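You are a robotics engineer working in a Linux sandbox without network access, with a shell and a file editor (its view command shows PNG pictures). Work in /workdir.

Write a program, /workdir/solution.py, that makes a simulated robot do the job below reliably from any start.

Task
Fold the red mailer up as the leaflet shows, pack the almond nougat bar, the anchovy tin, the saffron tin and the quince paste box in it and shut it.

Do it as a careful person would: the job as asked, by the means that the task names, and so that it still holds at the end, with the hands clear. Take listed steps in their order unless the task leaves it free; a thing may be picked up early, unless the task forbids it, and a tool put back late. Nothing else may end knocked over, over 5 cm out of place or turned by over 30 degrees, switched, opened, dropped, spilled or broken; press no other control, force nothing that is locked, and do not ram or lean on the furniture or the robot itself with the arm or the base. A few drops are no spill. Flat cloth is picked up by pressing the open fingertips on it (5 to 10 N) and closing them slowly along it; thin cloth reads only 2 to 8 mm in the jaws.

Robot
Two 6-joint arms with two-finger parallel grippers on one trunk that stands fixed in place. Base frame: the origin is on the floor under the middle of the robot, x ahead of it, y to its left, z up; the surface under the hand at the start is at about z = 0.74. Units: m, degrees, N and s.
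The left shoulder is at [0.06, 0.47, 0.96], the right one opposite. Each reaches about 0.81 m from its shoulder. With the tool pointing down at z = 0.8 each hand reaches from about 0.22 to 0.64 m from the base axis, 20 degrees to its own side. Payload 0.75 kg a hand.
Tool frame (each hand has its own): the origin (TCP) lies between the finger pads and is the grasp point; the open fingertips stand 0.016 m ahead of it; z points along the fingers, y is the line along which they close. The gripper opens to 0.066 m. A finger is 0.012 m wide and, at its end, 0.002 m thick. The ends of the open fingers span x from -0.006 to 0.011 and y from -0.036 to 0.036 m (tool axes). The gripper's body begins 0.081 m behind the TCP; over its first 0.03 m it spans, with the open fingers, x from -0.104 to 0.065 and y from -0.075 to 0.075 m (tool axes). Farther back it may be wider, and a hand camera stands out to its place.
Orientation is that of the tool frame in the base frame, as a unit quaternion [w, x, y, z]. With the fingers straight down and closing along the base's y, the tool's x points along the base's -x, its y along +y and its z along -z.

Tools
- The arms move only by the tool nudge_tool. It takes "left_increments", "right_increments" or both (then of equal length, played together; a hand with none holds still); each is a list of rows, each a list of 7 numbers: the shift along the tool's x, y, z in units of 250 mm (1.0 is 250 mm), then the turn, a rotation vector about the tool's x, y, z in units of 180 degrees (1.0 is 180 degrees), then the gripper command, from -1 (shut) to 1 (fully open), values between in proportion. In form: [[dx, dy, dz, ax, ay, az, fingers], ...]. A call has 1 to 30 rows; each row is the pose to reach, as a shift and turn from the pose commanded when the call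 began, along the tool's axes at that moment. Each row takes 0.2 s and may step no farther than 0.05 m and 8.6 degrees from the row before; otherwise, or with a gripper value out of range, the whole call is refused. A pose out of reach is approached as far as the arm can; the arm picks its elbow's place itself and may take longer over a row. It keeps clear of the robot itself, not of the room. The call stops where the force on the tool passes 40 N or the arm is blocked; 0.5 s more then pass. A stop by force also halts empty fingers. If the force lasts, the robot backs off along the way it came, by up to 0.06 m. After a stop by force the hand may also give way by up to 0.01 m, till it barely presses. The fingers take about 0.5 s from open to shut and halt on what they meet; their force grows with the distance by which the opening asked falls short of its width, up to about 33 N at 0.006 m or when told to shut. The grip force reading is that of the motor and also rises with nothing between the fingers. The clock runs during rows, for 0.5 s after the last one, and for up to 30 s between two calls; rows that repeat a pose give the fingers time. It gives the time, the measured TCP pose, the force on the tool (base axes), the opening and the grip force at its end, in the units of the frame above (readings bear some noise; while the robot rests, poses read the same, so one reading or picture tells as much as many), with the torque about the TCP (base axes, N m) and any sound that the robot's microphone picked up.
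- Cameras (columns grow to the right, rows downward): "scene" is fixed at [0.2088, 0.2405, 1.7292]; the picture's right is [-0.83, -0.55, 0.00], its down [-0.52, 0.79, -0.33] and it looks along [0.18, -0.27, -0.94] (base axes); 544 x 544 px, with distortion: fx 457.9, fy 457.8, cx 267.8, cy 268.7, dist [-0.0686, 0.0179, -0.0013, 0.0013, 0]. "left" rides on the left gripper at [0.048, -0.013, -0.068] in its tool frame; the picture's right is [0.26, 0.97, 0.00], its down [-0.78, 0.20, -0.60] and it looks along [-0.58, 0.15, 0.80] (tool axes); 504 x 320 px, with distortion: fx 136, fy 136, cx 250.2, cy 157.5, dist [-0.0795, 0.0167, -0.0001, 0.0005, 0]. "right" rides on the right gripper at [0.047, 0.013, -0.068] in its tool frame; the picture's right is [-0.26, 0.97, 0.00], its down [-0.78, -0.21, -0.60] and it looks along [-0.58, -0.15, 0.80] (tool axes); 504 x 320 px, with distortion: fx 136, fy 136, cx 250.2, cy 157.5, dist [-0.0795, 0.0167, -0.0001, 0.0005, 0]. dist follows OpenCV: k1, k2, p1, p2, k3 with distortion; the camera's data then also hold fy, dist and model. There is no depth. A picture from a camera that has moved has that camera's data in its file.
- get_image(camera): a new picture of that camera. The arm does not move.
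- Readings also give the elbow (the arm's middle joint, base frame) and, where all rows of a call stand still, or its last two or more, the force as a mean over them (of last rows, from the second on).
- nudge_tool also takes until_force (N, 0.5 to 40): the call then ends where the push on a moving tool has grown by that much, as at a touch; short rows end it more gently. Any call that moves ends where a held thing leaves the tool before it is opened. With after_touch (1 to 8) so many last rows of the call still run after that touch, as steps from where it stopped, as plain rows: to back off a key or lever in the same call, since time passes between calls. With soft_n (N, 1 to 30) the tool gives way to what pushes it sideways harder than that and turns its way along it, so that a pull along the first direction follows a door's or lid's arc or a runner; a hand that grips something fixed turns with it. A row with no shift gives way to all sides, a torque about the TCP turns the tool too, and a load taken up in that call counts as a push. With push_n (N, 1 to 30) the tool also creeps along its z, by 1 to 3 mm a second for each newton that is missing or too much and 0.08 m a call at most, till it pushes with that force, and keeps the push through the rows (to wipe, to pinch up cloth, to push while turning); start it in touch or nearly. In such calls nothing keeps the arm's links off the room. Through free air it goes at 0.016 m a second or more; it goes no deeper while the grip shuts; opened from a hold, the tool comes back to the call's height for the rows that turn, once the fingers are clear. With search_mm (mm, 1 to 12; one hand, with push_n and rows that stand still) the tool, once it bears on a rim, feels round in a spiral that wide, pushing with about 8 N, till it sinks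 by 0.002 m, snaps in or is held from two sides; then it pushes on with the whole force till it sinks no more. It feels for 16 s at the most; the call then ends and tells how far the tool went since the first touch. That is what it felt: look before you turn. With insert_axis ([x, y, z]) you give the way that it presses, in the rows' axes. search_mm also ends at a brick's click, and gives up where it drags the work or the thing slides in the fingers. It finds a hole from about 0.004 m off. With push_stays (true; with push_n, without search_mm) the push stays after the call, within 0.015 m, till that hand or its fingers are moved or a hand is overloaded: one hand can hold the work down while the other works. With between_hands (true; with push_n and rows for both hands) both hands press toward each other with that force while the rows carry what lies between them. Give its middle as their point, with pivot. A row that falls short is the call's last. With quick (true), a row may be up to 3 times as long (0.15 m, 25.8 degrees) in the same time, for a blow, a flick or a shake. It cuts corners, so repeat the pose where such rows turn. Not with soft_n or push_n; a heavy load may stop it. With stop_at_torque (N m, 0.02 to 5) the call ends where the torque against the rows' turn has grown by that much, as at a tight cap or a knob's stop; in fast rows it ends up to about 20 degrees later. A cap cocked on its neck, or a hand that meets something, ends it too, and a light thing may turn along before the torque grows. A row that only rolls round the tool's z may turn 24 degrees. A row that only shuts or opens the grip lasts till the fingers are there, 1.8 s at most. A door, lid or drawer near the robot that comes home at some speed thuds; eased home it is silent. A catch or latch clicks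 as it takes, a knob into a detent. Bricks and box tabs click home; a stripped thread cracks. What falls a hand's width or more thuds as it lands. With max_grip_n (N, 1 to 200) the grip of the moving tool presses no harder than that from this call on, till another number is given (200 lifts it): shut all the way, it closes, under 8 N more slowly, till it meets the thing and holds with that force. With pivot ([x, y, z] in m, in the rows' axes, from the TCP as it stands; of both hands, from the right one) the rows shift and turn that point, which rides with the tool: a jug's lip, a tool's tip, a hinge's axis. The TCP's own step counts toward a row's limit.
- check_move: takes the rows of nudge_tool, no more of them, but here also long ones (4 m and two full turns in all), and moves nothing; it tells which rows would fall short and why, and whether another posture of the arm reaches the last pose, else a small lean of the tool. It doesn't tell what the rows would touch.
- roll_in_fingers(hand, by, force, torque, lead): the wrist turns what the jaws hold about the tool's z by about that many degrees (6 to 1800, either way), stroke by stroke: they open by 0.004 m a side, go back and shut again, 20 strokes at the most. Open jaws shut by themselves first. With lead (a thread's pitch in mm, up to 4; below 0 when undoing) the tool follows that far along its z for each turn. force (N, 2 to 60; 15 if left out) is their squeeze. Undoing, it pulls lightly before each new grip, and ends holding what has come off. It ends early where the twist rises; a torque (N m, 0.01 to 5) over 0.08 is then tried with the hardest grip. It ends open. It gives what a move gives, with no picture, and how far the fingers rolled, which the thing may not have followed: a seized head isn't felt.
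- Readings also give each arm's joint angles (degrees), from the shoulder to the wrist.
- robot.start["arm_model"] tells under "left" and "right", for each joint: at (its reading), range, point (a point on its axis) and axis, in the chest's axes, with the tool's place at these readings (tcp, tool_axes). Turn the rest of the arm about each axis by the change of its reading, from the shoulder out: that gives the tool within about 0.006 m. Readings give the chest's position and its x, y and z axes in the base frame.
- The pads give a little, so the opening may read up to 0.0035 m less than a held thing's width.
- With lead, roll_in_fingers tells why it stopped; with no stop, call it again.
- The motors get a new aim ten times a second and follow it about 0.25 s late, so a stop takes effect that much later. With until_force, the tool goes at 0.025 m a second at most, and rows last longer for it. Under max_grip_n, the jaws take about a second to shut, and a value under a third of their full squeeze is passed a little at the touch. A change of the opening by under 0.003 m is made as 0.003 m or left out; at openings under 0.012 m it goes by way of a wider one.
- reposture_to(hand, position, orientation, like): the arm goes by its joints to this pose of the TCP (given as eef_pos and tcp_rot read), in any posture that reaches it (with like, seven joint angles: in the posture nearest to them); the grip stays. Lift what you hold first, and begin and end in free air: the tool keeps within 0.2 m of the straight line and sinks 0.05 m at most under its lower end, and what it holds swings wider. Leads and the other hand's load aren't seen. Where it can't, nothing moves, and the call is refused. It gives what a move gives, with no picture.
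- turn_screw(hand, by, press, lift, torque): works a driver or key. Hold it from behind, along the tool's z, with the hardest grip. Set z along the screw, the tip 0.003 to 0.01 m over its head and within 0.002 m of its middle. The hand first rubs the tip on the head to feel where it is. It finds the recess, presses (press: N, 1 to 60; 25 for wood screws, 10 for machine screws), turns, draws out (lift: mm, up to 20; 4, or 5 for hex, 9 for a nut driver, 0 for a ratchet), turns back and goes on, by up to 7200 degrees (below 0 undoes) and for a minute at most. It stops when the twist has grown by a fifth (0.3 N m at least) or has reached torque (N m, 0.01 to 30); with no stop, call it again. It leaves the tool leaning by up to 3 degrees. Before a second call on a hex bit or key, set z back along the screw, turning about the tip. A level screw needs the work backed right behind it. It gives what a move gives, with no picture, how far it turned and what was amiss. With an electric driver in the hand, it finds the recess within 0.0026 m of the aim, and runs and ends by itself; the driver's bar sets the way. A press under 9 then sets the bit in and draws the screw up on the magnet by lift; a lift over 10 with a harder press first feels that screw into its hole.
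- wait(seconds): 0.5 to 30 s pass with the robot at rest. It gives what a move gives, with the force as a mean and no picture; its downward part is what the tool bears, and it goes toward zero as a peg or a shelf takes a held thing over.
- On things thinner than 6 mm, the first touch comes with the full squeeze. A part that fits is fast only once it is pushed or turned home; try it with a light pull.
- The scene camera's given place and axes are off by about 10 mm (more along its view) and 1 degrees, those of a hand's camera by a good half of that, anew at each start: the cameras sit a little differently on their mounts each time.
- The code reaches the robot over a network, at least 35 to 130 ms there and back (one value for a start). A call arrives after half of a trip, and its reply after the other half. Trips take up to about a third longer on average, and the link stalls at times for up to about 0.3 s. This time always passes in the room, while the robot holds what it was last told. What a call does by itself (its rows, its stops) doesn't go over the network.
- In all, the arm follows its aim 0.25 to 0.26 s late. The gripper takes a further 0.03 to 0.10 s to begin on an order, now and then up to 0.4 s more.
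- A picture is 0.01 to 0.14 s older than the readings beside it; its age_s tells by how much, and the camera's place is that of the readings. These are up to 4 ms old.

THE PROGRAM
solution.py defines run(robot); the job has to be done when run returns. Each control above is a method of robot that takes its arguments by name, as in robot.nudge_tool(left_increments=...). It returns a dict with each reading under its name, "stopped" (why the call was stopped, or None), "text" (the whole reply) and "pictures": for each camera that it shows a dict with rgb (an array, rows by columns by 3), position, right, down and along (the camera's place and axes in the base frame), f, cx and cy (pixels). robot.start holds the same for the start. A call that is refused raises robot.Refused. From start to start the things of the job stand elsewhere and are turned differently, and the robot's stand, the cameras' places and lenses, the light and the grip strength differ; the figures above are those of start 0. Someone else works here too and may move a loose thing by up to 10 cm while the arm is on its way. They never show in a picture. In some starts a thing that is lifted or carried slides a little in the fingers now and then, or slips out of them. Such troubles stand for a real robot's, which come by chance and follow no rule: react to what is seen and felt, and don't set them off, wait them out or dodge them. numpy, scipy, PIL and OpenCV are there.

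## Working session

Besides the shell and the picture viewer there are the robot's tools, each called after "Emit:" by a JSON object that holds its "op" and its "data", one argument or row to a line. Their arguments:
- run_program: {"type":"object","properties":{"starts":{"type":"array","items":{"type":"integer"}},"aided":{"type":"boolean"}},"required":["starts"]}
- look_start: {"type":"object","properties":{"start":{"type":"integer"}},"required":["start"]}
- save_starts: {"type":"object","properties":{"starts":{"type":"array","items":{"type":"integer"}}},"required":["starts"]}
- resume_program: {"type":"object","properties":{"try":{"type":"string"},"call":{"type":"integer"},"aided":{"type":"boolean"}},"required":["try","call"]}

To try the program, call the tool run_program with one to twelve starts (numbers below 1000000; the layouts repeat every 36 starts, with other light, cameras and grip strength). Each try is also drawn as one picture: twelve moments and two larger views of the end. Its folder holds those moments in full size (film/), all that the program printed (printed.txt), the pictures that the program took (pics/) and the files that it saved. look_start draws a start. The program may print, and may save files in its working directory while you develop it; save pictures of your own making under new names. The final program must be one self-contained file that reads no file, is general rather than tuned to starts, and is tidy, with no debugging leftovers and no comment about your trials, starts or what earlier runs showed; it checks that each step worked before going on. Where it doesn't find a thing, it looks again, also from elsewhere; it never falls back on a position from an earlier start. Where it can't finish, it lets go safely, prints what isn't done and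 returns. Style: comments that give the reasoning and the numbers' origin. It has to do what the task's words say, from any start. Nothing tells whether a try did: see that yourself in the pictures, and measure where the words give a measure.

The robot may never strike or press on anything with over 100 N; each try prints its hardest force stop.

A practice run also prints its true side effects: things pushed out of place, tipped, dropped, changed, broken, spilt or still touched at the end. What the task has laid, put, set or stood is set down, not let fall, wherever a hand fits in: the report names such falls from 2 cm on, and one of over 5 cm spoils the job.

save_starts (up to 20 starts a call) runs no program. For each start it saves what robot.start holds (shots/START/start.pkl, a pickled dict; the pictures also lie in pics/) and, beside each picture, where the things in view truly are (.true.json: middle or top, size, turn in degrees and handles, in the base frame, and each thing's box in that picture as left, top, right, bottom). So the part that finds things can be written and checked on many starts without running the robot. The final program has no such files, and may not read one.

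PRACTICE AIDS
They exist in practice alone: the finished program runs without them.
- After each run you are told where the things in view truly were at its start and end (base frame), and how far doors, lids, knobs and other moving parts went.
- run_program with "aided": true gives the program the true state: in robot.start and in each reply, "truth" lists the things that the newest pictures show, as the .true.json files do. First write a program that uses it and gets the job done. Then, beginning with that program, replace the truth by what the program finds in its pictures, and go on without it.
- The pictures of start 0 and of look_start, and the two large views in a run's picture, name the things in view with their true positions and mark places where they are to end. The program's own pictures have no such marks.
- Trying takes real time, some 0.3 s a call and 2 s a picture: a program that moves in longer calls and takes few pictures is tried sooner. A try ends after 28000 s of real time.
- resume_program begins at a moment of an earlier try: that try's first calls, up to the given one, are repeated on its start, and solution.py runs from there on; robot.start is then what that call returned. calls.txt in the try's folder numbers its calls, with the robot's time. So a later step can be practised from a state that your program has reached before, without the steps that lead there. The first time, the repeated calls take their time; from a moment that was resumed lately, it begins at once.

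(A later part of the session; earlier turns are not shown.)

```bash
cd /workdir && cat p/00_head.py p/10_math.py p/20_arm.py p/30_move.py
```

```text
"""Fold the red mailer, pack the four treats in it and shut it.

The arms are soft and read some degrees wrong, so both are first calibrated on the flat blank.
The left hand then folds while the right one holds the mailer down; the mailer is turned round
for its second side, because the tray is in the way on the right. The right hand packs.
A model of the mailer is fitted to new pictures after every step, and the next step is always
the first one that this model shows to be undone."""
import copy
import re

import cv2
import numpy as np
from scipy import ndimage

TABLE = 0.74        # height of the table top (m), from the task sheet
CARD = 0.0026       # thickness of the mailer's board
MM = 0.001
X, Y, Z = np.eye(3)


class Failed(Exception):
    """A step that could not be made to work."""


def vec(*parts):
    return np.array(parts, float)


def unit(v):
    return np.asarray(v, float) / np.linalg.norm(v)


def rotation(v):
    """Matrix of a rotation vector (radians)."""
    return cv2.Rodrigues(np.asarray(v, float))[0]


def rotvec(R):
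    return cv2.Rodrigues(np.ascontiguousarray(R))[0].ravel()


def about(axis, degrees):
    return rotation(unit(axis) * np.radians(degrees))


def squared_up(R):
    """The rotation nearest to a matrix of rounded readings."""
    u, _, v = np.linalg.svd(R)
    return u @ v


def from_quat(q):
    w, v = q[0], np.asarray(q[1:], float)
    return rotation(unit(v) * 2 * np.arctan2(np.linalg.norm(v), w))


def to_quat(R):
    v = rotvec(R)
    half = np.linalg.norm(v) / 2
    return [float(np.cos(half)), *map(float, unit(v) * np.sin(half))]


def tool_frame(fingers, closing):
    """Tool orientation from the way the fingers point and (roughly) the line they close along."""
    z = unit(fingers)
    y = unit(closing - z * (z @ closing))
    return np.column_stack([np.cross(y, z), y, z])


def cosd(a):
    return np.cos(np.radians(a))


def sind(a):
    return np.sin(np.radians(a))


# ---------------------------------------------------------------- arms

JOINTS = [0, 1, 3, 4, 5, 6]     # the readings list a seventh joint that never turns
TIP = vec(0.0025, 0, 0.016)     # middle of the shut fingertips, tool axes
STIFFNESS = vec(50, 230, 200, 70, 37, 10)   # N m per radian, estimated from how far the joints give


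class Arm:
    """Kinematics of one arm, and the errors of its readings.

    `errors` holds the 6 joints' zero offsets, the shift (3) and tilt (2) of the arm's foot,
    and the shift (3) and turn (3) of the hand camera on its mount."""

    def __init__(self, start, name):
        model, chest = start["arm_model"][name], np.array(start["chest position"])
        self.name = name
        self.zero = np.radians(np.array(model["at"])[JOINTS])
        self.limits = np.radians(np.array(model["range"])[JOINTS])
        self.points = np.array(model["point"])[JOINTS] + chest
        self.axes = np.array([unit(model["axis"][i]) for i in JOINTS])
        self.tcp = np.array(model["tcp"]) + chest
        self.tool = squared_up(np.array(model["tool_axes"]).T)
        self.shoulder = self.points[1]
        self.errors = np.zeros(17)
        self.aim = self.joints(start)       # the readings that the arm is meant to have
        self.way = np.zeros(6)              # which way each joint last turned, -1 to 1
        self.commanded = self.read(start)   # the pose that nudge_tool's rows start from
        self.fingers = 1.0
        (p, R), view = self.commanded, View(start["pictures"][name])
        self.mount = R.T @ (view.eye - p), R.T @ view.R

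    def read(self, reply):
        return np.array(reply[self.name + "_eef_pos"]), from_quat(reply[self.name + "_tcp_rot"])

    def chain(self, q):
        """TCP position and orientation, and a point and the axis of each joint."""
        R, t, points, axes = np.eye(3), np.zeros(3), [], []
        for point, axis, angle in zip(self.points, self.axes, q - self.zero):
            points.append(R @ point + t)
            axes.append(R @ axis)
            R = R @ rotation(axis * angle)
            t = points[-1] - R @ point
        return R @ self.tcp + t, R @ self.tool, np.array(points), np.array(axes)

    def solve(self, p, R, q):
        """Joint angles near q that give this pose, or None."""
        for _ in range(80):
            at, turned, points, axes = self.chain(q)
            miss = np.r_[p - at, 0.3 * rotvec(R @ turned.T)]
            if np.linalg.norm(miss) < 2e-5:
                return q
            J = np.vstack([np.cross(axes, at - points).T, 0.3 * axes.T])
            step = J.T @ np.linalg.solve(J @ J.T + 1e-6 * np.eye(6), miss)
            q = q + step * min(1, 0.3 / np.abs(step).max())
        return None

    def joints(self, reply):
        """Joint angles, refined by the TCP reading, which has more digits."""
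        q = np.radians(np.array(reply[self.name + "_joint angles"])[JOINTS])
        refined = self.solve(*self.read(reply), q)
        return q if refined is None else refined

    def pose(self, q, errors=None):
        """True TCP pose at these joint readings."""
        e = self.errors if errors is None else errors
        (p, R), tilt = self.chain(q + e[:6])[:2], rotation(vec(*e[9:11], 0))
        return self.points[0] + tilt @ (p - self.points[0]) + e[6:9], tilt @ R

    def camera(self, q, errors=None):
        """True place and axes of the hand camera at these joint readings."""
        e = self.errors if errors is None else errors
        p, R = self.pose(q, e)
        return p + R @ (self.mount[0] + e[11:14]), R @ rotation(e[14:]) @ self.mount[1]

    def reach(self, p, R, q):
        """Joint readings near q at which the TCP truly has this pose, or None."""
        e, untilt = self.errors, rotation(-vec(*self.errors[9:11], 0))
        q = self.solve(self.points[0] + untilt @ (p - e[6:9] - self.points[0]), untilt @ R, q + e[:6])
        if q is None:
            return None
        q = q - e[:6]
        return q if ((q > self.limits[:, 0] + 0.03) & (q < self.limits[:, 1] - 0.02)).all() else None

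    def command(self, q, way):
        """What to ask of the joints so that they come to rest at q, turning that way.

        They trail by their friction, which grows with the load, and droop under the links'
        weight. The figures are a fit to readings of free moves."""
        p, R, points, axes = self.chain(q)
        links = ((points[1] + points[2]) / 2, 7.8, 1), ((points[2] + points[4]) / 2, 10.8, 2), (p - 0.12 * R[:, 2], 9.8, 5)
        load = np.array([sum(-weight * np.cross(axes[i], middle - points[i])[2] for middle, weight, last in links if i <= last)
                         for i in range(6)])
        friction = vec(0.26, 0.09, 0.31, 0.12, 0.08, 0.31) + vec(0, 0.07, 0.02, 0, 0.1, 0) * np.abs(load)
        return q + np.radians(way * friction - vec(0, 0.13, 0.12, 0.5, 0.4, 0) * load)

    def pressing(self, p, R, force, point=TIP):
        """The pose to aim for so that the soft joints press with this force (N) at the pose given."""
        if not np.any(force):
            return p, R
        q = self.reach(p, R, self.aim)
        if q is None:
            raise Failed(f"the {self.name} hand can't reach {p.round(3)}")
        at, turned, points, axes = self.chain(q)
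        return self.pose(q + np.cross(axes, at + turned @ point - points) @ force / STIFFNESS)

    def posture(self, p, R, flipped=False):
        """Joint readings for this true pose with the elbow up, or None.

        Flipped, the forearm is rolled over, which shifts the wrist's range of roll by half a turn."""
        wrist = p - 0.2 * R[:, 2] - self.shoulder
        q = np.radians(vec(0, 20, 90, 0, 60, 0))
        _, seed, points, axes = self.chain(q)
        ahead, rolls = points[4] - self.shoulder, np.sign(axes[5] @ seed[:, 2])
        q[0] = axes[0, 2] * (np.arctan2(wrist[1], wrist[0]) - np.arctan2(ahead[1], ahead[0]))
        turn = self.chain(q)[1].T @ R
        q[5] = rolls * np.arctan2(turn[1, 0] - turn[0, 1], turn[0, 0] + turn[1, 1])
        q = self.solve(p, R, q)
        if q is None:
            return None
        if q[4] > 0 if flipped else q[4] < 0 and np.cos(q[3]) < 0:
            q = q * vec(1, 1, 1, 1, -1, 1) + vec(0, 0, 0, np.pi, 0, np.pi)
        return self.reach(p, R, (q + np.pi) % (2 * np.pi) - np.pi)

    def within_reach(self, p, R):
        """Whether a pose leaves the shoulder some travel and the elbow bent: stretched out, the force reads far too high."""
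        q = self.posture(p, R)
        return q is not None and q[1] < self.limits[1, 1] - 0.045 and q[2] > 0.5

    def natural(self, p, tilt, roll=0.0, lean=0.0):
        """Orientation with the fingers tilted away from the shoulder, as reaches farthest."""
        out = unit((p - self.shoulder) * vec(1, 1, 0))
        side = np.cross(Z, out)
        return about(out, lean) @ tool_frame(out * sind(tilt) - Z * cosd(tilt), side) @ about(Z, roll)


class Mover:
    """Moves the hands through true poses, making up for the errors of the readings and for
    the joints' friction."""

    def __init__(self, robot):
        self.robot, self.reply = robot, robot.start
        self.left, self.right = Arm(robot.start, "left"), Arm(robot.start, "right")
        self.heard = ""         # the sounds picked up so far
        self.carrying = False   # whether an item is in a hand

    def where(self, arm):
        """True TCP pose, from the last readings."""
        return arm.pose(arm.joints(self.reply))

    def take_over(self, arm):
        """Have the robot go by its joints to the arm's aim, which also makes the commanded pose known."""
        p, R = arm.commanded = arm.chain(arm.command(arm.aim, 0))[:2]
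        self.reply = self.robot.reposture_to(hand=arm.name, position=[float(v) for v in p], orientation=to_quat(R),
                                             like=[float(v) for v in np.insert(np.degrees(arm.aim), 2, 0)])

    def go(self, paths, step=0.04, turn=7.5, hold=1, **options):
        """Play way points (position, orientation, fingers; None keeps) for one hand or both."""
        now = {arm: (*arm.pose(arm.aim), arm.fingers) for arm in paths}
        rows = {arm: [] for arm in paths}
        state = {arm: (arm.aim, arm.way) for arm in paths}
        for i in range(max(map(len, paths.values()))):
            goal = {arm: [old if new is None else new for old, new in zip(now[arm], path[min(i, len(path) - 1)])]
                    for arm, path in paths.items()}
            swing = {arm: rotvec(now[arm][1].T @ goal[arm][1]) for arm in paths}
            count = int(np.ceil(max(0.5, *(max(np.linalg.norm(goal[arm][0] - now[arm][0]) / step,
                                               np.degrees(np.linalg.norm(swing[arm])) / turn) for arm in paths))))
            for arm in paths:
                (p, R, _), (q, way) = now[arm], state[arm]
                for part in np.arange(1, count + 1) / count:
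                    at = p + (goal[arm][0] - p) * part
                    new = arm.reach(at, R @ rotation(swing[arm] * part), q)
                    if new is None:
                        raise Failed(f"the {arm.name} hand can't reach {at.round(3)}")
                    q, way = new, np.clip(way + (new - q) / np.radians(0.08), -1, 1)
                    rows[arm].append((arm.command(q, way), goal[arm][2]))
                state[arm] = q, way
            now = goal
        for arm in paths:
            arm.aim, arm.way = state[arm]
        self.play({arm: part + part[-1:] * hold for arm, part in rows.items()}, **options)

    def travel(self, goals, flipped=False):
        """Turn the joints evenly to a pose for each hand: for long ways through free air."""
        ends = {arm: arm.posture(p, R, flipped) for arm, (p, R, _) in goals.items()}
        for arm, q in ends.items():
            if q is None:
                raise Failed(f"the {arm.name} hand can't reach {goals[arm][0].round(3)}")
            if q[4] * arm.aim[4] < 0:   # rows can't lead through a straight wrist
                arm.aim, arm.way = q, np.zeros(6)
                self.take_over(arm)
        count = 1 + int(max((np.abs(q - arm.aim) / np.radians(vec(5, 5, 6, 7, 7, 7.5))).max() for arm, q in ends.items()))
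        rows = {}
        for arm, q in ends.items():
            arm.way = np.clip(arm.way + (q - arm.aim) / np.radians(0.08), -1, 1)
            fingers = arm.fingers if goals[arm][2] is None else goals[arm][2]
            rows[arm] = [(arm.command(arm.aim + (q - arm.aim) * min(1, i / count), arm.way), fingers)
                         for i in range(1, count + 2)]
            arm.aim = q
        self.play(rows)

    def play(self, rows, **options):
        """Send rows of (joint command, fingers) in as many calls as nudge_tool's limits ask for."""
        poses = {arm: [(*arm.chain(q)[:2], fingers) for q, fingers in part] for arm, part in rows.items()}
        while any(poses.values()):
            poses = self.split_up(poses)
            # A row's turn is a rotation vector from the call's start, so it has to stay under 180 degrees.
            count = min(30, *map(len, poses.values()))
            while any(np.trace(arm.commanded[1].T @ R) < -0.85 for arm in poses for _, R, _ in poses[arm][:count]):
                count -= 1
            increments = {}
            for arm in poses:
                p0, R0 = arm.commanded
                increments[arm.name + "_increments"] = [
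                    [float(v) for v in (*R0.T @ (p - p0) / 0.25, *rotvec(R0.T @ R) / np.pi, fingers)]
                    for p, R, fingers in poses[arm][:count]]
                arm.commanded, arm.fingers = poses[arm][count - 1][:2], poses[arm][count - 1][2]
            self.reply = self.robot.nudge_tool(**increments, **options)
            self.heard += self.reply.get("heard", "")
            stopped = self.reply["stopped"] or ""
            if stopped or "out of reach" in self.reply["text"]:
                for arm in (self.left, self.right) if stopped else poses:    # the robot now holds the poses where it stands
                    arm.commanded = arm.read(self.reply)
                # Card that slides on between the fingers is reported as lost, too. That is no reason to stop.
                row = re.search(r"row (\d+)", stopped)
                if not row or "left the tool" not in stopped or self.carrying:
                    for arm in rows:
                        arm.aim, arm.way = arm.joints(self.reply), np.zeros(6)
                    raise Failed(stopped or "a pose was out of reach")
                count = min(max(1, min(int(row[1]), count) - 1), max(map(len, poses.values())) - 1)
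                # A hand that was pressing has to take that up again.
                length = max(map(len, poses.values()))
                for arm in {self.left, self.right} - set(poses):
                    poses[arm] = [(*arm.chain(arm.command(arm.aim, arm.way))[:2], arm.fingers)] * length
            poses = {arm: part[count:] for arm, part in poses.items()}

    @staticmethod
    def split_up(poses):
        """Put in further rows where a step is longer than the 0.05 m and 8.6 degrees allowed."""
        out, last = {arm: [] for arm in poses}, {arm: arm.commanded for arm in poses}
        for row in zip(*poses.values()):
            new = dict(zip(poses, row))
            swing = {arm: rotvec(last[arm][1].T @ new[arm][1]) for arm in poses}
            count = 1 + int(max(max(np.linalg.norm(new[arm][0] - last[arm][0]) / 0.049,
                                    np.degrees(np.linalg.norm(swing[arm])) / 8.5) for arm in poses))
            for arm in poses:
                p, R = last[arm][:2]
                out[arm] += [(p + (new[arm][0] - p) * part, R @ rotation(swing[arm] * part), new[arm][2])
                             for part in np.arange(1, count + 1) / count]
            last = new
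        return out
```

```bash
cd /workdir && cat p/40_mailer.py p/50_view.py
```

```text
# ---------------------------------------------------------------- the mailer's shape
# Mailer axes: origin under the middle of its floor, x toward the lid, y left, z up.
# Outlines and creases are in mm, measured on the flat blank.

def mirrored(half):
    return half + [(x, -y) for x, y in half[::-1]]


def blank():
    """name: (parent, a point of the crease, direction from the crease into the panel, outline)"""
    panels = {
        "floor": (None, (0, 0), (1, 0), mirrored([(-59, 94.9), (-59, 98.3), (59, 98.3), (59, 94.9)])),
        "front": ("floor", (-59, 0), (-1, 0), mirrored([(-106.5, 3), (-109, 7.5), (-113, 10), (-116.2, 10.5),
                                                        (-116.2, 94.9), (-59, 94.9)])),
        "back": ("floor", (59, 0), (1, 0), mirrored([(59, 94.9), (116.2, 94.9), (117, 87.1)])),
        "lid": ("back", (117, 0), (1, 0), mirrored([(117, 87.1), (231, 87.1), (231.6, 81.7)])),
        "tuck": ("lid", (231.6, 0), (1, 0), mirrored([(231.6, 81.7), (265, 81.7), (272, 80.3), (277.5, 76.5),
                                                      (281.4, 70.6), (282.8, 63.7)])),
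    }
    ear = [(61, 94.9), (61, 146), (65, 149.7), (97.8, 149.7), (111, 126), (114, 94.9)]
    wing = [(119, 87.1), (124.5, 102.5), (135.3, 115.7), (150.5, 127), (167.4, 135.8), (207, 135.8), (223, 87.1)]
    for side, s in (("left", 1), ("right", -1)):
        for name, parent, crease, outline in (
                ("front ear", "front", 94.9, [(-x, y) for x, y in ear]),
                ("back ear", "back", 94.9, ear),
                ("wing", "lid", 87.1, wing),
                ("outer", "floor", 98.3, [(-59, 98.3), (-59, 156.3), (59, 156.3), (59, 98.3)]),
                ("rim", side + " outer", 156.3, [(-55.5, 156.3), (-55.3, 163), (55.3, 163), (55.5, 156.3)]),
                ("inner", side + " rim", 163, [(-55.3, 163), (-53.6, 218.7), (53.6, 218.7), (55.3, 163)])):
            panels[f"{side} {name}"] = parent, (0, s * crease), (0, s), [(x, s * y) for x, y in outline]
    return panels


PANELS = blank()
NAMES = list(PANELS)
GRID, GRID_ORIGIN = 0.25, vec(-125, -230)   # mm: cell and corner of the map of the blank


def panel_map():
    """Which panel (its number + 1) lies at each cell of the flat blank."""
    cells = np.zeros((1680, 1840), np.uint8)
    fill = lambda outline, value: cv2.fillPoly(
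        cells, [np.round((np.array(outline) - GRID_ORIGIN)[:, ::-1] / GRID * 16).astype(np.int32)], value, shift=4)
    for i, name in enumerate(NAMES):
        fill(PANELS[name][3], i + 1)
    for sx in (1, -1):
        for sy in (1, -1):      # the slots that the tabs click into
            fill([(sx * x, sy * y) for x, y in ((18.5, 88.9), (18.5, 93.7), (43, 93.7), (43, 88.9))], 0)
    return cells


PANEL_MAP = panel_map()


def panel_at(flat):
    cell = np.round((flat[..., :2] / MM - GRID_ORIGIN) / GRID).clip(0, vec(*PANEL_MAP.shape) - 1).astype(int)
    return PANEL_MAP[cell[..., 0], cell[..., 1]].astype(int) - 1


def edge_samples():
    """Points every 4 mm along the panels' outlines, their directions, and their panels."""
    points, directions, owners = [], [], []
    for i, name in enumerate(NAMES):
        outline = np.array([(x, y, 0) for x, y in PANELS[name][3]]) * MM
        for a, b in zip(outline, np.roll(outline, -1, 0)):
            count = int(np.linalg.norm(b - a) / (4 * MM))
            for part in (np.arange(count) + 0.5) / max(count, 1):
                point = a + (b - a) * part
                beside = panel_at(point + np.outer([1, -1], np.cross(unit(b - a), Z)) * 0.6 * MM)
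                if beside.max() == i or beside.min() < 0:   # a crease is sampled once only
                    points.append(point)
                    directions.append(unit(b - a))
                    owners.append(i)
    return np.array(points), np.array(directions), np.array(owners)


EDGE_POINTS, EDGE_DIRECTIONS, EDGE_OWNERS = edge_samples()
CORNERS = np.array([(x, y, 0) for name in NAMES for x, y in PANELS[name][3]]) * MM
CORNER_OWNERS = np.array([i for i, name in enumerate(NAMES) for _ in PANELS[name][3]])
CORNER_ENDS = np.cumsum(np.bincount(CORNER_OWNERS))


def carries(crease, panel):
    return panel is not None and (panel == crease or carries(crease, PANELS[panel][0]))


CARRIES = np.array([[carries(crease, panel) for crease in NAMES] for panel in NAMES])


class Mailer:
    """Where the mailer lies and how far each crease is folded (degrees, 0 is flat)."""

    def __init__(self, x, y, yaw):
        self.place = vec(x, y, yaw)
        self.folds = dict.fromkeys(NAMES[1:], 0.0)

    def copy(self, **folds):
        other = Mailer(*self.place)
        other.folds = {**self.folds, **folds}
        return other

    @property
    def axes(self):
        return about(Z, self.place[2])

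    def point(self, x, y, z):
        """Base-frame position of a point given in mailer axes (mm)."""
        return vec(*self.place[:2], TABLE) + self.axes @ vec(x, y, z) * MM

    def frames(self):
        """For each panel: rotation and shift from the flat blank to the base frame, and its crease."""
        out = {"floor": (self.axes, self.point(0, 0, CARD / MM / 2), self.point(0, 0, 0), Z)}
        for name in NAMES[1:]:
            parent, on, into, _ = PANELS[name]
            R, t = out[parent][:2]
            on, axis = vec(*on, 0) * MM, vec(into[1], -into[0], 0)
            turned = R @ rotation(axis * np.radians(self.folds[name]))
            out[name] = turned, t + R @ on - turned @ on, t + R @ on, R @ axis
        return [np.array(part) for part in zip(*out.values())]

    def corners(self):
        turns, shifts = self.frames()[:2]
        return np.einsum("nij,nj->ni", turns[CORNER_OWNERS], CORNERS) + shifts[CORNER_OWNERS]

    def on_panel(self, name, flat, R):
        """Base-frame position and orientation of a pose given on the flat blank (mm)."""
        turn, shift = (part[NAMES.index(name)] for part in self.frames()[:2])
        return turn @ vec(*flat) * MM + shift, turn @ R

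    def touches(self, points, margin=0.004):
        """Whether any of the points is this near to a panel."""
        for i, (R, t) in enumerate(zip(*self.frames()[:2])):
            flat = (points - t) @ R
            if (panel_at(flat[np.abs(flat[:, 2]) < margin]) == i).any():
                return True
        return False

    def cast(self, eye, rays):
        """What rays meet: 1 for a red face, 0 for a brown cut edge or nothing; and how far off."""
        red, depth = np.zeros(rays.shape[:-1]), np.full(rays.shape[:-1], np.inf)
        for i, (R, t) in enumerate(zip(*self.frames()[:2])):
            start, along = (eye - t) @ R, rays @ R
            slope = np.where(np.abs(along[..., 2]) < 1e-6, 1e-6, along[..., 2])
            for face, level in ((0, -1), (0, 0), (1, 1)):
                far = (level * np.sign(start[2]) * CARD / 2 - start[2]) / slope
                hit = (panel_at(start + along * far[..., None]) == i) & (far > 0) & (far < depth + face * 0.5 * MM)
                red[hit], depth[hit] = face, far[hit]
        return red, depth


# ---------------------------------------------------------------- seeing the mailer

class View:
    """A picture and the pose of its camera (R: columns right, down, along; eye: its place)."""

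    def __init__(self, picture):
        self.rgb = picture["rgb"]
        self.R = squared_up(np.column_stack([picture["right"], picture["down"], picture["along"]]))
        self.eye = np.array(picture["position"], float)
        self.lens = np.array([[picture["f"], 0, picture["cx"]], [0, picture["fy"], picture["cy"]], [0, 0, 1]])
        self.dist = np.array(picture["dist"], float)
        colour = cv2.GaussianBlur(self.rgb.astype(np.float32), (0, 0), 0.6) + 6
        r, g, b = np.moveaxis(colour, -1, 0)
        # Wood, greys and white have green halfway between red and blue; the board has far less.
        red = 3 * (r - 2 * g + b) / (r + g + b)
        bright = colour.max(-1)
        board = red[(red > 0.3) & (bright > 70)]
        self.red = np.clip(red / (np.median(board) if len(board) > 200 else 0.6), 0, 1)
        self.dark = (bright < 48) | ((bright < 85) & (self.red < 0.6) & (r - b < 0.25 * r))     # the grippers
        grey = np.ptp(colour, axis=-1) < 0.12 * bright                                          # the arms
        votes = np.where(self.dark | grey, -0.05, np.clip(2 * self.red - 1, -1, 1)).astype(np.float32)
        self.votes = cv2.resize(votes, None, fx=0.5, fy=0.5, interpolation=cv2.INTER_AREA)
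        self.votes /= max(np.maximum(self.votes, 0).sum(), 1500)
        self.lab = cv2.cvtColor(colour / 261, cv2.COLOR_RGB2Lab)
        self.lab_layers = cv2.split(self.lab)
        self.free = np.pad(np.ones(np.array(red.shape) - 6, np.float32), 3)     # where the hand's own fingers aren't

    def mask_fingers(self, p, R, opening):
        """Mark the two wedges that the fingers of the camera's own hand cover."""
        for side in (1, -1):
            corners = np.array([(10, 0, 18), (10, 4, 18), (-4, -1, 18), (14, 16, 0), (-12, -1, 0)]) * vec(1, side, 1) * MM
            *tip, outer, inner = self.project(p + (corners + Y * side * opening / 2) @ R.T)
            wedge = np.array([*tip, tip[1] + 40 * (outer - tip[1]), tip[2] + 40 * (inner - tip[2])])
            cv2.fillConvexPoly(self.free, cv2.convexHull(np.round(wedge).astype(np.int32)), 0)

    def project(self, points):
        local = (points - self.eye) @ self.R
        x, y = np.moveaxis(local[..., :2] / np.maximum(local[..., 2:], 1e-3), -1, 0)
        k1, k2, p1, p2, _ = self.dist
        r2 = x * x + y * y
        radial = 1 + k1 * r2 + k2 * r2 * r2
        bent = np.stack([x * radial + 2 * p1 * x * y + p2 * (r2 + 2 * x * x),
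                         y * radial + 2 * p2 * x * y + p1 * (r2 + 2 * y * y)], -1)
        return bent * self.lens.diagonal()[:2] + self.lens[:2, 2]

    def rays(self, pixels):
        flat = cv2.undistortPointsIter(pixels.reshape(-1, 1, 2).astype(float), self.lens, self.dist, None, None,
                                       (cv2.TERM_CRITERIA_COUNT, 12, 0)).reshape(pixels.shape)
        rays = np.concatenate([flat, np.ones_like(flat[..., :1])], -1) @ self.R.T
        return rays / np.linalg.norm(rays, axis=-1, keepdims=True)

    def inside(self, pixels, margin=0):
        return ((pixels >= margin) & (pixels <= vec(*self.red.shape[::-1]) - 1 - margin)).all(-1)

    def sample(self, image, pixels):
        return ndimage.map_coordinates(np.asarray(image, np.float32), [pixels[..., 1], pixels[..., 0]], order=1, mode="nearest")

    def shift(self, twist):
        self.eye, self.R = self.eye + twist[:3], rotation(twist[3:]) @ self.R

    def overlap(self, corners):
        """How much red, less other things, lies within the outlines of these panels; in units of the red in view."""
        mask = np.zeros(self.votes.shape, np.uint8)
        local = (corners - self.eye) @ self.R
        # The lens model holds only within the picture, so far-off corners are drawn in to its border.
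        local[:, 2] = np.maximum(local[:, 2], np.linalg.norm(local[:, :2], axis=1) / 2.6)
        pixels = np.round(((self.project(local @ self.R.T + self.eye) + 0.5) / 2 - 0.5) * 16).astype(np.int32)
        for outline in np.split(pixels, CORNER_ENDS[:-1]):
            cv2.fillPoly(mask, [outline], 1, shift=4)
        return cv2.mean(self.votes, mask)[0] * cv2.countNonZero(mask)

    def match(self, mailer, reach):
        """Look for the mailer's edges up to `reach` pixels from where the model has them.

        Across each edge the model's profile of redness is slid along the picture's. Gives, for
        the edges that should show, their panel, whether they were found, by how many pixels
        they are off, their place, and how their picture moves as that place does."""
        turns, shifts = mailer.frames()[:2]
        points = np.einsum("nij,nj->ni", turns[EDGE_OWNERS], EDGE_POINTS) + shifts[EDGE_OWNERS]
        pixels = self.project(points)
        keep = self.inside(pixels, 4) & ((points - self.eye) @ self.R[:, 2] > 0.02)
        points, pixels, owners = points[keep], pixels[keep], EDGE_OWNERS[keep]
        if not keep.any():
            return owners, np.zeros(0, bool), np.zeros(0), points, points
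        moves = np.stack([self.project(points + axis * 1e-4) - pixels for axis in (X, Y, Z)], -1) / 1e-4
        along = np.einsum("nij,njk,nk->ni", moves, turns[owners], EDGE_DIRECTIONS[keep])
        across = along[:, ::-1] * vec(1, -1) / (np.linalg.norm(along, axis=1, keepdims=True) + 1e-9)
        line = lambda half: pixels[:, None] + across[:, None] * np.arange(-half, half + 0.01, 0.25)[:, None]
        red, depth = mailer.cast(self.eye, self.rays(line(4.5)))
        open_view = depth[:, 16:21].max(1) > np.linalg.norm(points - self.eye, axis=1) - 6 * MM
        profile = ndimage.gaussian_filter1d(red, 3.6, axis=1, mode="nearest")
        slide = lambda image: np.lib.stride_tricks.sliding_window_view(self.sample(image, line(4.5 + reach)), 37, axis=1)
        cost = ((slide(self.red) - profile[:, None]) ** 2).mean(-1) / (profile.var(1, keepdims=True) + 0.004)
        offsets = np.linspace(-reach, reach, cost.shape[1])
        hidden = slide(self.dark).mean(-1) > 0.12
        best = (cost + hidden * 9 + 0.15 * (offsets / reach) ** 2).argmin(1).clip(1, len(offsets) - 2)
        before, least, after = (cost[np.arange(len(best)), best + i] for i in (-1, 0, 1))
        off = offsets[best] + (0.125 * (before - after) / np.maximum(before - 2 * least + after, 1e-6)).clip(-0.25, 0.25)
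        found = (least < 0.55) & (least <= np.minimum(before, after) + 0.01) & ~hidden[np.arange(len(best)), best]
        shows = open_view & (np.ptp(profile, axis=1) > 0.45) & (found | ~hidden[:, len(offsets) // 2])
        return [part[shows] for part in (owners, found, off, points, np.einsum("ni,nij->nj", across, moves))]


def fit_outline(mailer, views, place_spread, fold_spreads):
    """Coarse fit: try steps of shrinking size, and keep those that lay the model over more red."""
    spreads = np.r_[place_spread, list(fold_spreads.values())]
    start = np.r_[mailer.place, [mailer.folds[name] for name in fold_spreads]]

    def score(x):
        values = start + x * spreads
        mailer.place = values[:3]
        mailer.folds.update(zip(fold_spreads, values[3:]))
        corners = mailer.corners()
        return sum(view.overlap(corners) for view in views) - 0.002 * x @ x

    x, random = np.zeros(len(start)), np.random.default_rng(0)
    best = score(x)
    for size in np.geomspace(1, 0.08, 10):
        for step in np.vstack([np.eye(len(x)), random.normal(size=(len(x), len(x))) / np.sqrt(len(x))]) * size:
            for sign in (1, -1):
                while (tried := score(x + sign * step)) > best:
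                    x, best = x + sign * step, tried
    return score(x)


def fit(mailer, views, place_spread, fold_spreads, reaches=(8, 5, 3, 2)):
    """Move the model and the cameras so that its edges meet those in the pictures.

    place_spread (m, m, degrees), fold_spreads (degrees by crease) and each view's `spread`
    (m, radians) say how far each may be off beforehand. Returns, by panel, how many edge
    points should show and how many were met, and the information matrix of the unknowns."""
    free = [NAMES.index(name) for name in fold_spreads]
    spreads = np.r_[place_spread, list(fold_spreads.values()), np.concatenate([np.repeat(v.spread, 3) for v in views])]
    moved = np.zeros(len(spreads))
    for reach in reaches:
        _, _, pivots, axes = mailer.frames()
        rows, misses, shown, met = [], [], np.zeros(len(NAMES)), np.zeros(len(NAMES))
        for i, view in enumerate(views):
            owners, found, off, points, gains = view.match(mailer, reach)
            np.add.at(shown, owners, 1)
            np.add.at(met, owners[found & (np.abs(off) < 1.5)], 1)
            owners, off, points, gains = owners[found], off[found], points[found], gains[found]
            J = np.zeros((len(off), len(spreads)))
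            J[:, :2] = gains[:, :2]
            for column, crease in enumerate([0] + free, 2):
                J[:, column] = (np.cross(axes[crease], points - pivots[crease]) * gains).sum(1) \
                    * CARRIES[owners, crease] * np.pi / 180
            first = 3 + len(free) + 6 * i
            J[:, first:first + 6] = -np.c_[gains, np.cross(points - view.eye, gains)]
            rows.append(J * spreads)
            misses.append(off)
        J, miss, step = np.vstack(rows), np.concatenate(misses), np.zeros(len(spreads))
        for scale in np.geomspace(reach, max(0.5, reach / 6), 8):
            # Neighbouring points err together, so each counts as no better than a pixel.
            weights = 1 / (1 + ((miss - J @ step) / scale) ** 2) ** 2 / max(1, reach / 3) ** 2
            information = J.T @ (J * weights[:, None]) + np.eye(len(spreads))
            step = np.linalg.solve(information, J.T @ (miss * weights) - moved)
        moved += step
        step = step * spreads
        mailer.place += step[:3]
        for name, change in zip(fold_spreads, step[3:]):
            mailer.folds[name] += change
        for view, twist in zip(views, step[3 + len(free):].reshape(-1, 6)):
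            view.shift(twist)
    return shown, met, information / np.outer(spreads + 1e-12, spreads + 1e-12)


class Fit:
    """The mailer's model fitted to some pictures, and how well they bear it out."""

    def __init__(self, mailer, views, folds, moved):
        self.mailer, views = mailer.copy(), [copy.copy(view) for view in views]
        overlap = fit_outline(self.mailer, views, (moved, moved, moved * 400), folds)
        shown, met, _ = fit(self.mailer, views, (0.004, 0.004, 2), {name: max(3, spread / 2) for name, spread in folds.items()},
                            (9, 6, 4, 2, 2))
        # The share of edges found is about 0.75 for a panel that is where the model has it, and 0.25 otherwise.
        self.agreement = met.sum() / max(shown.sum(), 60)
        self.support = dict(zip(NAMES, met / np.maximum(shown, 12)))
        self.score = met.sum() - shown.sum() / 2 + 500 * overlap


def search_around(mailer, views):
    """A copy of the model at the place within 14 cm and 60 degrees where it covers the most red."""
    corners = (mailer.corners() - mailer.point(0, 0, 0)) @ mailer.axes
    shifts = np.arange(-7, 8) * 0.02

    def covered(place):
        moved = corners @ about(Z, place[2]).T + vec(*place[:2], TABLE)
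        return sum(view.overlap(moved) for view in views)

    found = mailer.copy()
    found.place = max((mailer.place + vec(x, y, yaw) for x in shifts for y in shifts for yaw in range(-60, 61, 15)), key=covered)
    return found
```

```bash
cd /workdir && cat p/55_items.py p/60_watch.py
```

```text
# ---------------------------------------------------------------- seeing the items

# Length, width and height (mm), measured on the things. Longest first: that is the order of the search.
SIZES = {"tray": (290, 190, 13), "almond nougat bar": (135, 46, 17), "anchovy tin": (100, 46, 17),
         "quince paste box": (64, 46, 17), "saffron tin": (52, 36, 16)}
TRAY_FLOOR = TABLE + 0.004


class Thing:
    """A flat box: the middle of its underside, and the way its length points (degrees)."""

    def __init__(self, name, foot, yaw, score=0.0):
        self.name, self.foot, self.yaw, self.score = name, np.array(foot, float), yaw, score
        self.size = vec(*SIZES[name]) * MM

    def distance(self, points):
        """How far points lie outside its outline, seen from above; below 0 inside."""
        out = np.abs((points - self.foot) @ about(Z, self.yaw))[..., :2] - self.size[:2] / 2
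        return np.linalg.norm(np.maximum(out, 0), axis=-1) + np.minimum(out.max(-1), 0)

    def outline(self):
        """Points along its four sides, short of the rounded corners, and the sides' outward directions."""
        points, normals = [], []
        for turn in range(4):
            axes, (ahead, along) = about(Z, self.yaw + 90 * turn), np.roll(self.size[:2], turn) / 2
            points.append(self.foot + axes[:, 0] * ahead + np.outer(np.linspace(-0.8, 0.8, 12) * along, axes[:, 1]))
            normals.append(axes[:, 0])
        return np.array(points), np.array(normals)


def likeness(name, rgb):
    """Where a picture has this thing's colour. Glare turns any of them white."""
    hue, strength, bright = np.moveaxis(cv2.cvtColor(rgb.astype(np.float32) / 255, cv2.COLOR_RGB2HSV), -1, 0)
    if name == "tray":
        return ((strength < 0.3) & (bright < 0.8) | (bright < 0.2)).astype(np.float32)
    hues, strengths, least = {"almond nougat bar": ((22, 75), (0.05, 0.5), 0.4), "anchovy tin": ((190, 240), (0.22, 1), 0.2),
                              "quince paste box": ((18, 52), (0.4, 1), 0.45), "saffron tin": ((245, 325), (0.2, 1), 0.15)}[name]
    own = (hue > hues[0]) & (hue < hues[1]) & (strength >= strengths[0]) & (strength <= strengths[1]) & (bright > least)
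    return np.maximum(own, 0.45 * ((strength < 0.4) & (bright > 0.8))).astype(np.float32)


def search_plane(name, views, middle, half, taken=()):
    """The likeliest place of a thing lying level within `half` (m) of `middle`.

    The pictures are laid flat on the plane of its top. A place scores by the colour edges along
    all four sides and by the colour between them. `taken` lists things that it can't overlap."""
    size, cell = vec(*SIZES[name]) * MM, 0.004 if name == "tray" else 0.002
    count = int((half + size[0] / 2) / cell) + 6
    span = np.arange(-count, count + 1) * cell
    plane = middle + np.stack([*np.meshgrid(span, span), np.full((len(span),) * 2, size[2])], -1)
    layers = []
    for view in views:
        pixels = view.project(plane).astype(np.float32)
        flat = lambda image: cv2.remap(image, pixels[..., 0], pixels[..., 1], cv2.INTER_LINEAR)
        seen = flat(view.free) * ((plane - view.eye) @ view.R[:, 2] > 0.02)
        lab = cv2.GaussianBlur(flat(view.lab), (0, 0), 0.7)
        layers.append((seen, np.gradient(lab, axis=1), np.gradient(lab, axis=0), flat(likeness(name, view.rgb))))
    # What no picture shows counts as neither for nor against.
    merged = lambda maps: ((sum(layer[0] * part for layer, part in zip(layers, maps)) + 0.02)
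                           / (sum(layer[0] for layer in layers) + 0.05)).astype(np.float32)
    colour = merged([layer[3] for layer in layers])
    for thing in taken:
        colour[thing.distance(plane) < -0.002] = -1
    allowed = (np.abs(plane - middle)[..., :2].max(-1) <= half).astype(np.float32)
    tensors = [((gx * gx).sum(-1), (gx * gy).sum(-1), (gy * gy).sum(-1)) for _, gx, gy, _ in layers]
    length, width = np.round(size[:2] / cell / 2).astype(int)
    wide, best = int(1.42 * count), Thing(name, middle, 0)
    for yaw in range(0, 180, 4):
        c, s = cosd(yaw), sind(yaw)
        steps = [np.sqrt(np.abs(xx * c * c + 2 * xy * c * s + yy * s * s)) - np.sqrt(np.abs(xx * s * s - 2 * xy * c * s + yy * c * c))
                 for xx, xy, yy in tensors]
        back = np.array([[c, -s, count - wide * (c - s)], [s, c, count - wide * (s + c)]])
        turned = lambda image: cv2.warpAffine(image, back, (2 * wide + 1,) * 2, flags=cv2.INTER_LINEAR | cv2.WARP_INVERSE_MAP)
        ends, sides = (turned(merged([np.clip(sign * step / 7, 0, 1) for step in steps])) for sign in (1, -1))
        ends = cv2.dilate(cv2.blur(ends, (1, int(1.7 * width) | 1)), np.ones((1, 3)))
        sides = cv2.dilate(cv2.blur(sides, (int(1.7 * length) | 1, 1)), np.ones((3, 1)))
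        four = np.array([np.roll(ends, length, 1), np.roll(ends, -length, 1), np.roll(sides, width, 0), np.roll(sides, -width, 0)])
        inside = cv2.blur(turned(colour), (2 * length - 1, 2 * width - 1))
        score = (2 * four.mean(0) + four.min(0)) / 3 * np.clip(inside / 0.5, 0, 1) * turned(allowed)
        row, column = np.unravel_index(score.argmax(), score.shape)
        if score[row, column] > best.score:
            best = Thing(name, middle + about(Z, yaw) @ vec(column - wide, row - wide, 0) * cell, yaw, float(score[row, column]))
    return best


def refine(thing, view):
    """Shift and turn a thing's model till its silhouette lies on the sharpest colour edges of one picture."""
    def contrast(x):
        points, normals = Thing(thing.name, thing.foot + vec(*x[:2], 0), thing.yaw + x[2]).outline()
        total = 0.0
        for side, normal in zip(points, normals):
            # A side that faces the camera has an edge at its foot as well as at its top.
            facing = (view.eye - side[0]) @ normal > 0
            for height, weight in ((0, 0.6), (thing.size[2], 0.4)) if facing else ((thing.size[2], 1),):
                pixels = view.project(side + Z * height)
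                across = unit((pixels[-1] - pixels[0])[::-1] * vec(1, -1))
                step = np.linalg.norm([view.sample(layer, pixels + across) - view.sample(layer, pixels - across)
                                       for layer in view.lab_layers], axis=0)
                total += weight * np.mean(view.sample(view.free, pixels) * step / (step + 20))
        return total

    moves = np.diag([MM, MM, 60 * MM / thing.size[0]])
    moves[:2, :2] = about(Z, thing.yaw)[:2, :2].T * MM
    x, best = np.zeros(3), 0.0
    for spread in (5, 3, 1):
        for move in moves:
            best, x = max(((contrast(x + move * step), x + move * step) for step in np.linspace(-spread, spread, 11)), key=lambda pair: pair[0])
    return Thing(thing.name, thing.foot + vec(*x[:2], 0), thing.yaw + x[2], thing.score)


class Watcher(Mover):
    """Keeps track of the mailer, and learns the arms' and cameras' errors from pictures of it."""

    def __init__(self, robot):
        super().__init__(robot)
        self.mailer = None
        self.fixed = set()      # the creases that locked tabs hold at known angles
        self.agreement = 0.0    # the share of the model's edges that the last pictures showed
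        self.scene = None       # place and axes of the scene camera, once fitted

    def view(self, arm=None):
        """A new picture from a hand, or from the scene camera."""
        name = arm.name if arm else "scene"
        view = View(self.robot.get_image(camera=name)["pictures"][name])
        if arm:
            view.eye, view.R = arm.camera(arm.joints(self.reply))
            view.mask_fingers(*self.where(arm), self.reply[name + "_grip_width"])
        elif self.scene:
            view.eye, view.R = self.scene
        view.spread = (0.0007, 0.003) if arm else (0.001, 0.002)
        return view

    def park(self, *arms):
        """Hands high and to their own sides, where they hide little."""
        places = {arm: vec(0.30, np.sign(arm.shoulder[1]) * 0.42, 1.0) for arm in arms}
        self.travel({arm: (p, arm.natural(p, 0), 1) for arm, p in places.items()})

    def find_blank(self, views):
        """Rough place of the flat blank: slide its shape over the red seen on the table's plane."""
        cell = 0.005
        xs, ys = np.arange(0, 0.85, cell), np.arange(-0.5, 0.75, cell)
        plane = np.stack([*np.meshgrid(xs, ys, indexing="ij"), np.full((len(xs), len(ys)), TABLE)], -1)
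        votes = np.zeros(plane.shape[:2], np.float32)
        for view in views:
            pixels = view.project(plane)
            seen = view.inside(pixels) & ((plane - view.eye) @ view.R[:, 2] > 0.05)
            votes += seen * (1 - view.sample(view.dark, pixels)) * (view.sample(view.red, pixels) - 0.3)
        span = np.arange(-60, 61) * cell
        around = np.stack([*np.meshgrid(span, span, indexing="ij"), np.zeros((121, 121))], -1)
        best = 0, None
        for yaw in range(-45, 46, 3):
            shape = (panel_at(around @ about(Z, yaw)) >= 0).astype(np.float32)
            score = cv2.filter2D(votes, -1, shape * 2 - cv2.dilate(shape, np.ones((9, 9))), borderType=cv2.BORDER_CONSTANT)
            i, j = np.unravel_index(score.argmax(), score.shape)
            best = max(best, (score[i, j] / shape.sum(), Mailer(xs[i], ys[j], yaw)), key=lambda pair: pair[0])
        return best[1] if best[0] > 0.2 else None

    def calibrate(self):
        """Picture the flat blank from varied postures, and fit each arm's errors to what is seen."""
        # Each shot: place over the blank (m), and the tool's tilt, roll and lean (degrees).
        shots = {self.left: [(-0.02, 0, 0.20, 0, -40, 0), (-0.02, 0.10, 0.12, 10, 0, 20), (0, -0.08, 0.12, 20, -70, 0),
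                             (0, 0, 0.14, 10, -90, -30), (0.03, 0.16, 0.10, -10, 10, -35), (0.06, 0.08, 0.11, -20, 90, 0),
                             (0.04, 0.10, 0.10, 0, 130, 25), (0, 0, 0.07, 0, 0, 0)],
                 self.right: [(0, -0.20, 0.20, 15, 0, 0), (0, -0.22, 0.12, 15, -120, 0), (0.03, -0.20, 0.10, 10, -40, 25),
                              (0.04, -0.25, 0.15, 5, 20, -25), (0.04, -0.16, 0.12, 20, 80, 0), (0, -0.14, 0.13, 25, 150, 0),
                              (0, -0.10, 0.08, 20, 0, 0)]}
        seen = []
        for arm, poses in shots.items():
            for x, y, z, tilt, roll, lean in poses:
                p = vec(max(self.mailer.place[0] + x, 0.3), self.mailer.place[1] + y, TABLE + z)
                self.travel({arm: (p, self.reachable(arm, p, tilt, roll, lean), 1)})
                view = self.view(arm)
                view.spread = 0.02, 0.06
                shown, met, information = fit(self.mailer, [view], (0, 0, 0), {}, (22, 15, 9, 5, 3, 2, 2))
                if met.sum() > max(80, 0.45 * shown.sum()):
                    spread = np.linalg.inv(information[3:, 3:]) + np.diag([0.0005 ** 2] * 3 + [0.0015 ** 2] * 3)
                    seen.append((arm, arm.joints(self.reply), view, np.linalg.cholesky(np.linalg.inv(spread)).T))
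                    misfit = self.fit_errors(seen)
            self.park(arm)
        return len(seen) >= 12 and misfit < 2.5

    def fit_errors(self, seen):
        """Fit the arms' errors and the blank's place to the camera poses found. Returns the misfit."""
        arms, middle = (self.left, self.right), self.mailer.point(0, 0, 0)
        # Joints read up to some degrees wrong, and the cameras sit up to a centimetre off.
        spreads = np.r_[0.02, 0.02, 0.05, np.tile(np.repeat([0.02, 0.04, 0.002, 0.005, 0.008, 0.012], [3, 3, 3, 2, 3, 3]), 2)]

        def moved(view, x):
            turn = rotation(Z * x[2])
            return middle + vec(*x[:2], 0) + turn @ (view.eye - middle), turn @ view.R

        def misses(x):
            parts = [x / spreads]
            for arm, q, view, weights in seen:
                (eye, R), (true_eye, true_R) = arm.camera(q, x[3:].reshape(2, -1)[arms.index(arm)]), moved(view, x)
                parts.append(weights @ np.r_[eye - true_eye, rotvec(R @ true_R.T)])
            return np.concatenate(parts)

        x = np.r_[0, 0, 0, self.left.errors, self.right.errors]
        for _ in range(2):
            miss = misses(x)
            J = np.column_stack([misses(x + step) - miss for step in np.eye(len(x)) * 1e-4]) / 1e-4
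            x = x - np.linalg.lstsq(J, miss, rcond=None)[0]
        misfit = np.mean(misses(x)[len(x):] ** 2)
        self.left.errors, self.right.errors = x[3:].reshape(2, -1)
        self.mailer.place += vec(*x[:2], np.degrees(x[2]))
        for _, _, view, _ in seen:
            view.eye, view.R = moved(view, x)
        return misfit

    def reachable(self, arm, p, tilt, roll=0.0, lean=0.0, point=np.zeros(3)):
        """The natural orientation, tilted further if the tool's `point` can't reach p otherwise."""
        for more in range(0, 61, 4):
            R = arm.natural(p, tilt + more, roll, lean)
            q = arm.posture(p - R @ point - Z * 0.01, R)
            if q is not None and q[1] < arm.limits[1, 1] - 0.07:
                return R
        raise Failed(f"the {arm.name} hand can't reach {p.round(3)}")

    def settle_in(self):
        """Find the blank and calibrate on it; again if it has been moved meanwhile."""
        self.take_over(self.left)
        self.take_over(self.right)
        views = [View(picture) for picture in self.robot.start["pictures"].values()]
        for _ in range(3):
            self.mailer = self.find_blank(views)
            self.park(self.right) if self.mailer else self.park(self.left, self.right)
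            if self.mailer and self.calibrate():
                view = self.view()
                view.spread = 0.012, 0.018
                fit(self.mailer, [view], (0, 0, 0), {}, (14, 8, 5, 3, 2, 2))
                self.scene = view.eye, view.R
                return
            self.left.errors, self.right.errors = np.zeros((2, 17))
            views = [self.view(), self.view(self.left), self.view(self.right)]
        raise Failed("the flat mailer wasn't found")

    def look(self, arms, folds=None, moved=0.005, otherwise=(), anywhere=False):
        """Update the mailer from new pictures (None among `arms` is the scene camera).

        `folds` and `moved` tell how far creases (degrees) and the place (m) may be from the model's.
        `otherwise` lists the angles that a step leaves when it goes wrong. They are tried unless the
        pictures bear the model out, and with `anywhere`, so are other places."""
        views = [self.view(arm) for arm in arms]
        loose = {name: 3 for name, angle in self.mailer.folds.items() if abs(angle) > 3}
        spreads = {name: spread for name, spread in {**loose, **(folds or {})}.items() if name not in self.fixed}

        def explained(mailer, moved):
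            fits = [Fit(mailer, views, spreads, moved)]
            if any(fits[0].support[name] < 0.55 for state in otherwise for name in state if "rim" not in name):
                fits += [Fit(mailer.copy(**state), views, spreads, moved) for state in otherwise]
            return max(fits, key=lambda one: one.score)

        best = explained(self.mailer, moved)
        if anywhere and best.agreement < 0.55:
            best = max(best, explained(search_around(self.mailer, views), 0.015), key=lambda one: one.score)
        self.agreement = best.agreement
        if best.agreement < 0.35 and not anywhere:
            raise Failed("the mailer isn't where it was")
        self.mailer = best.mailer
```

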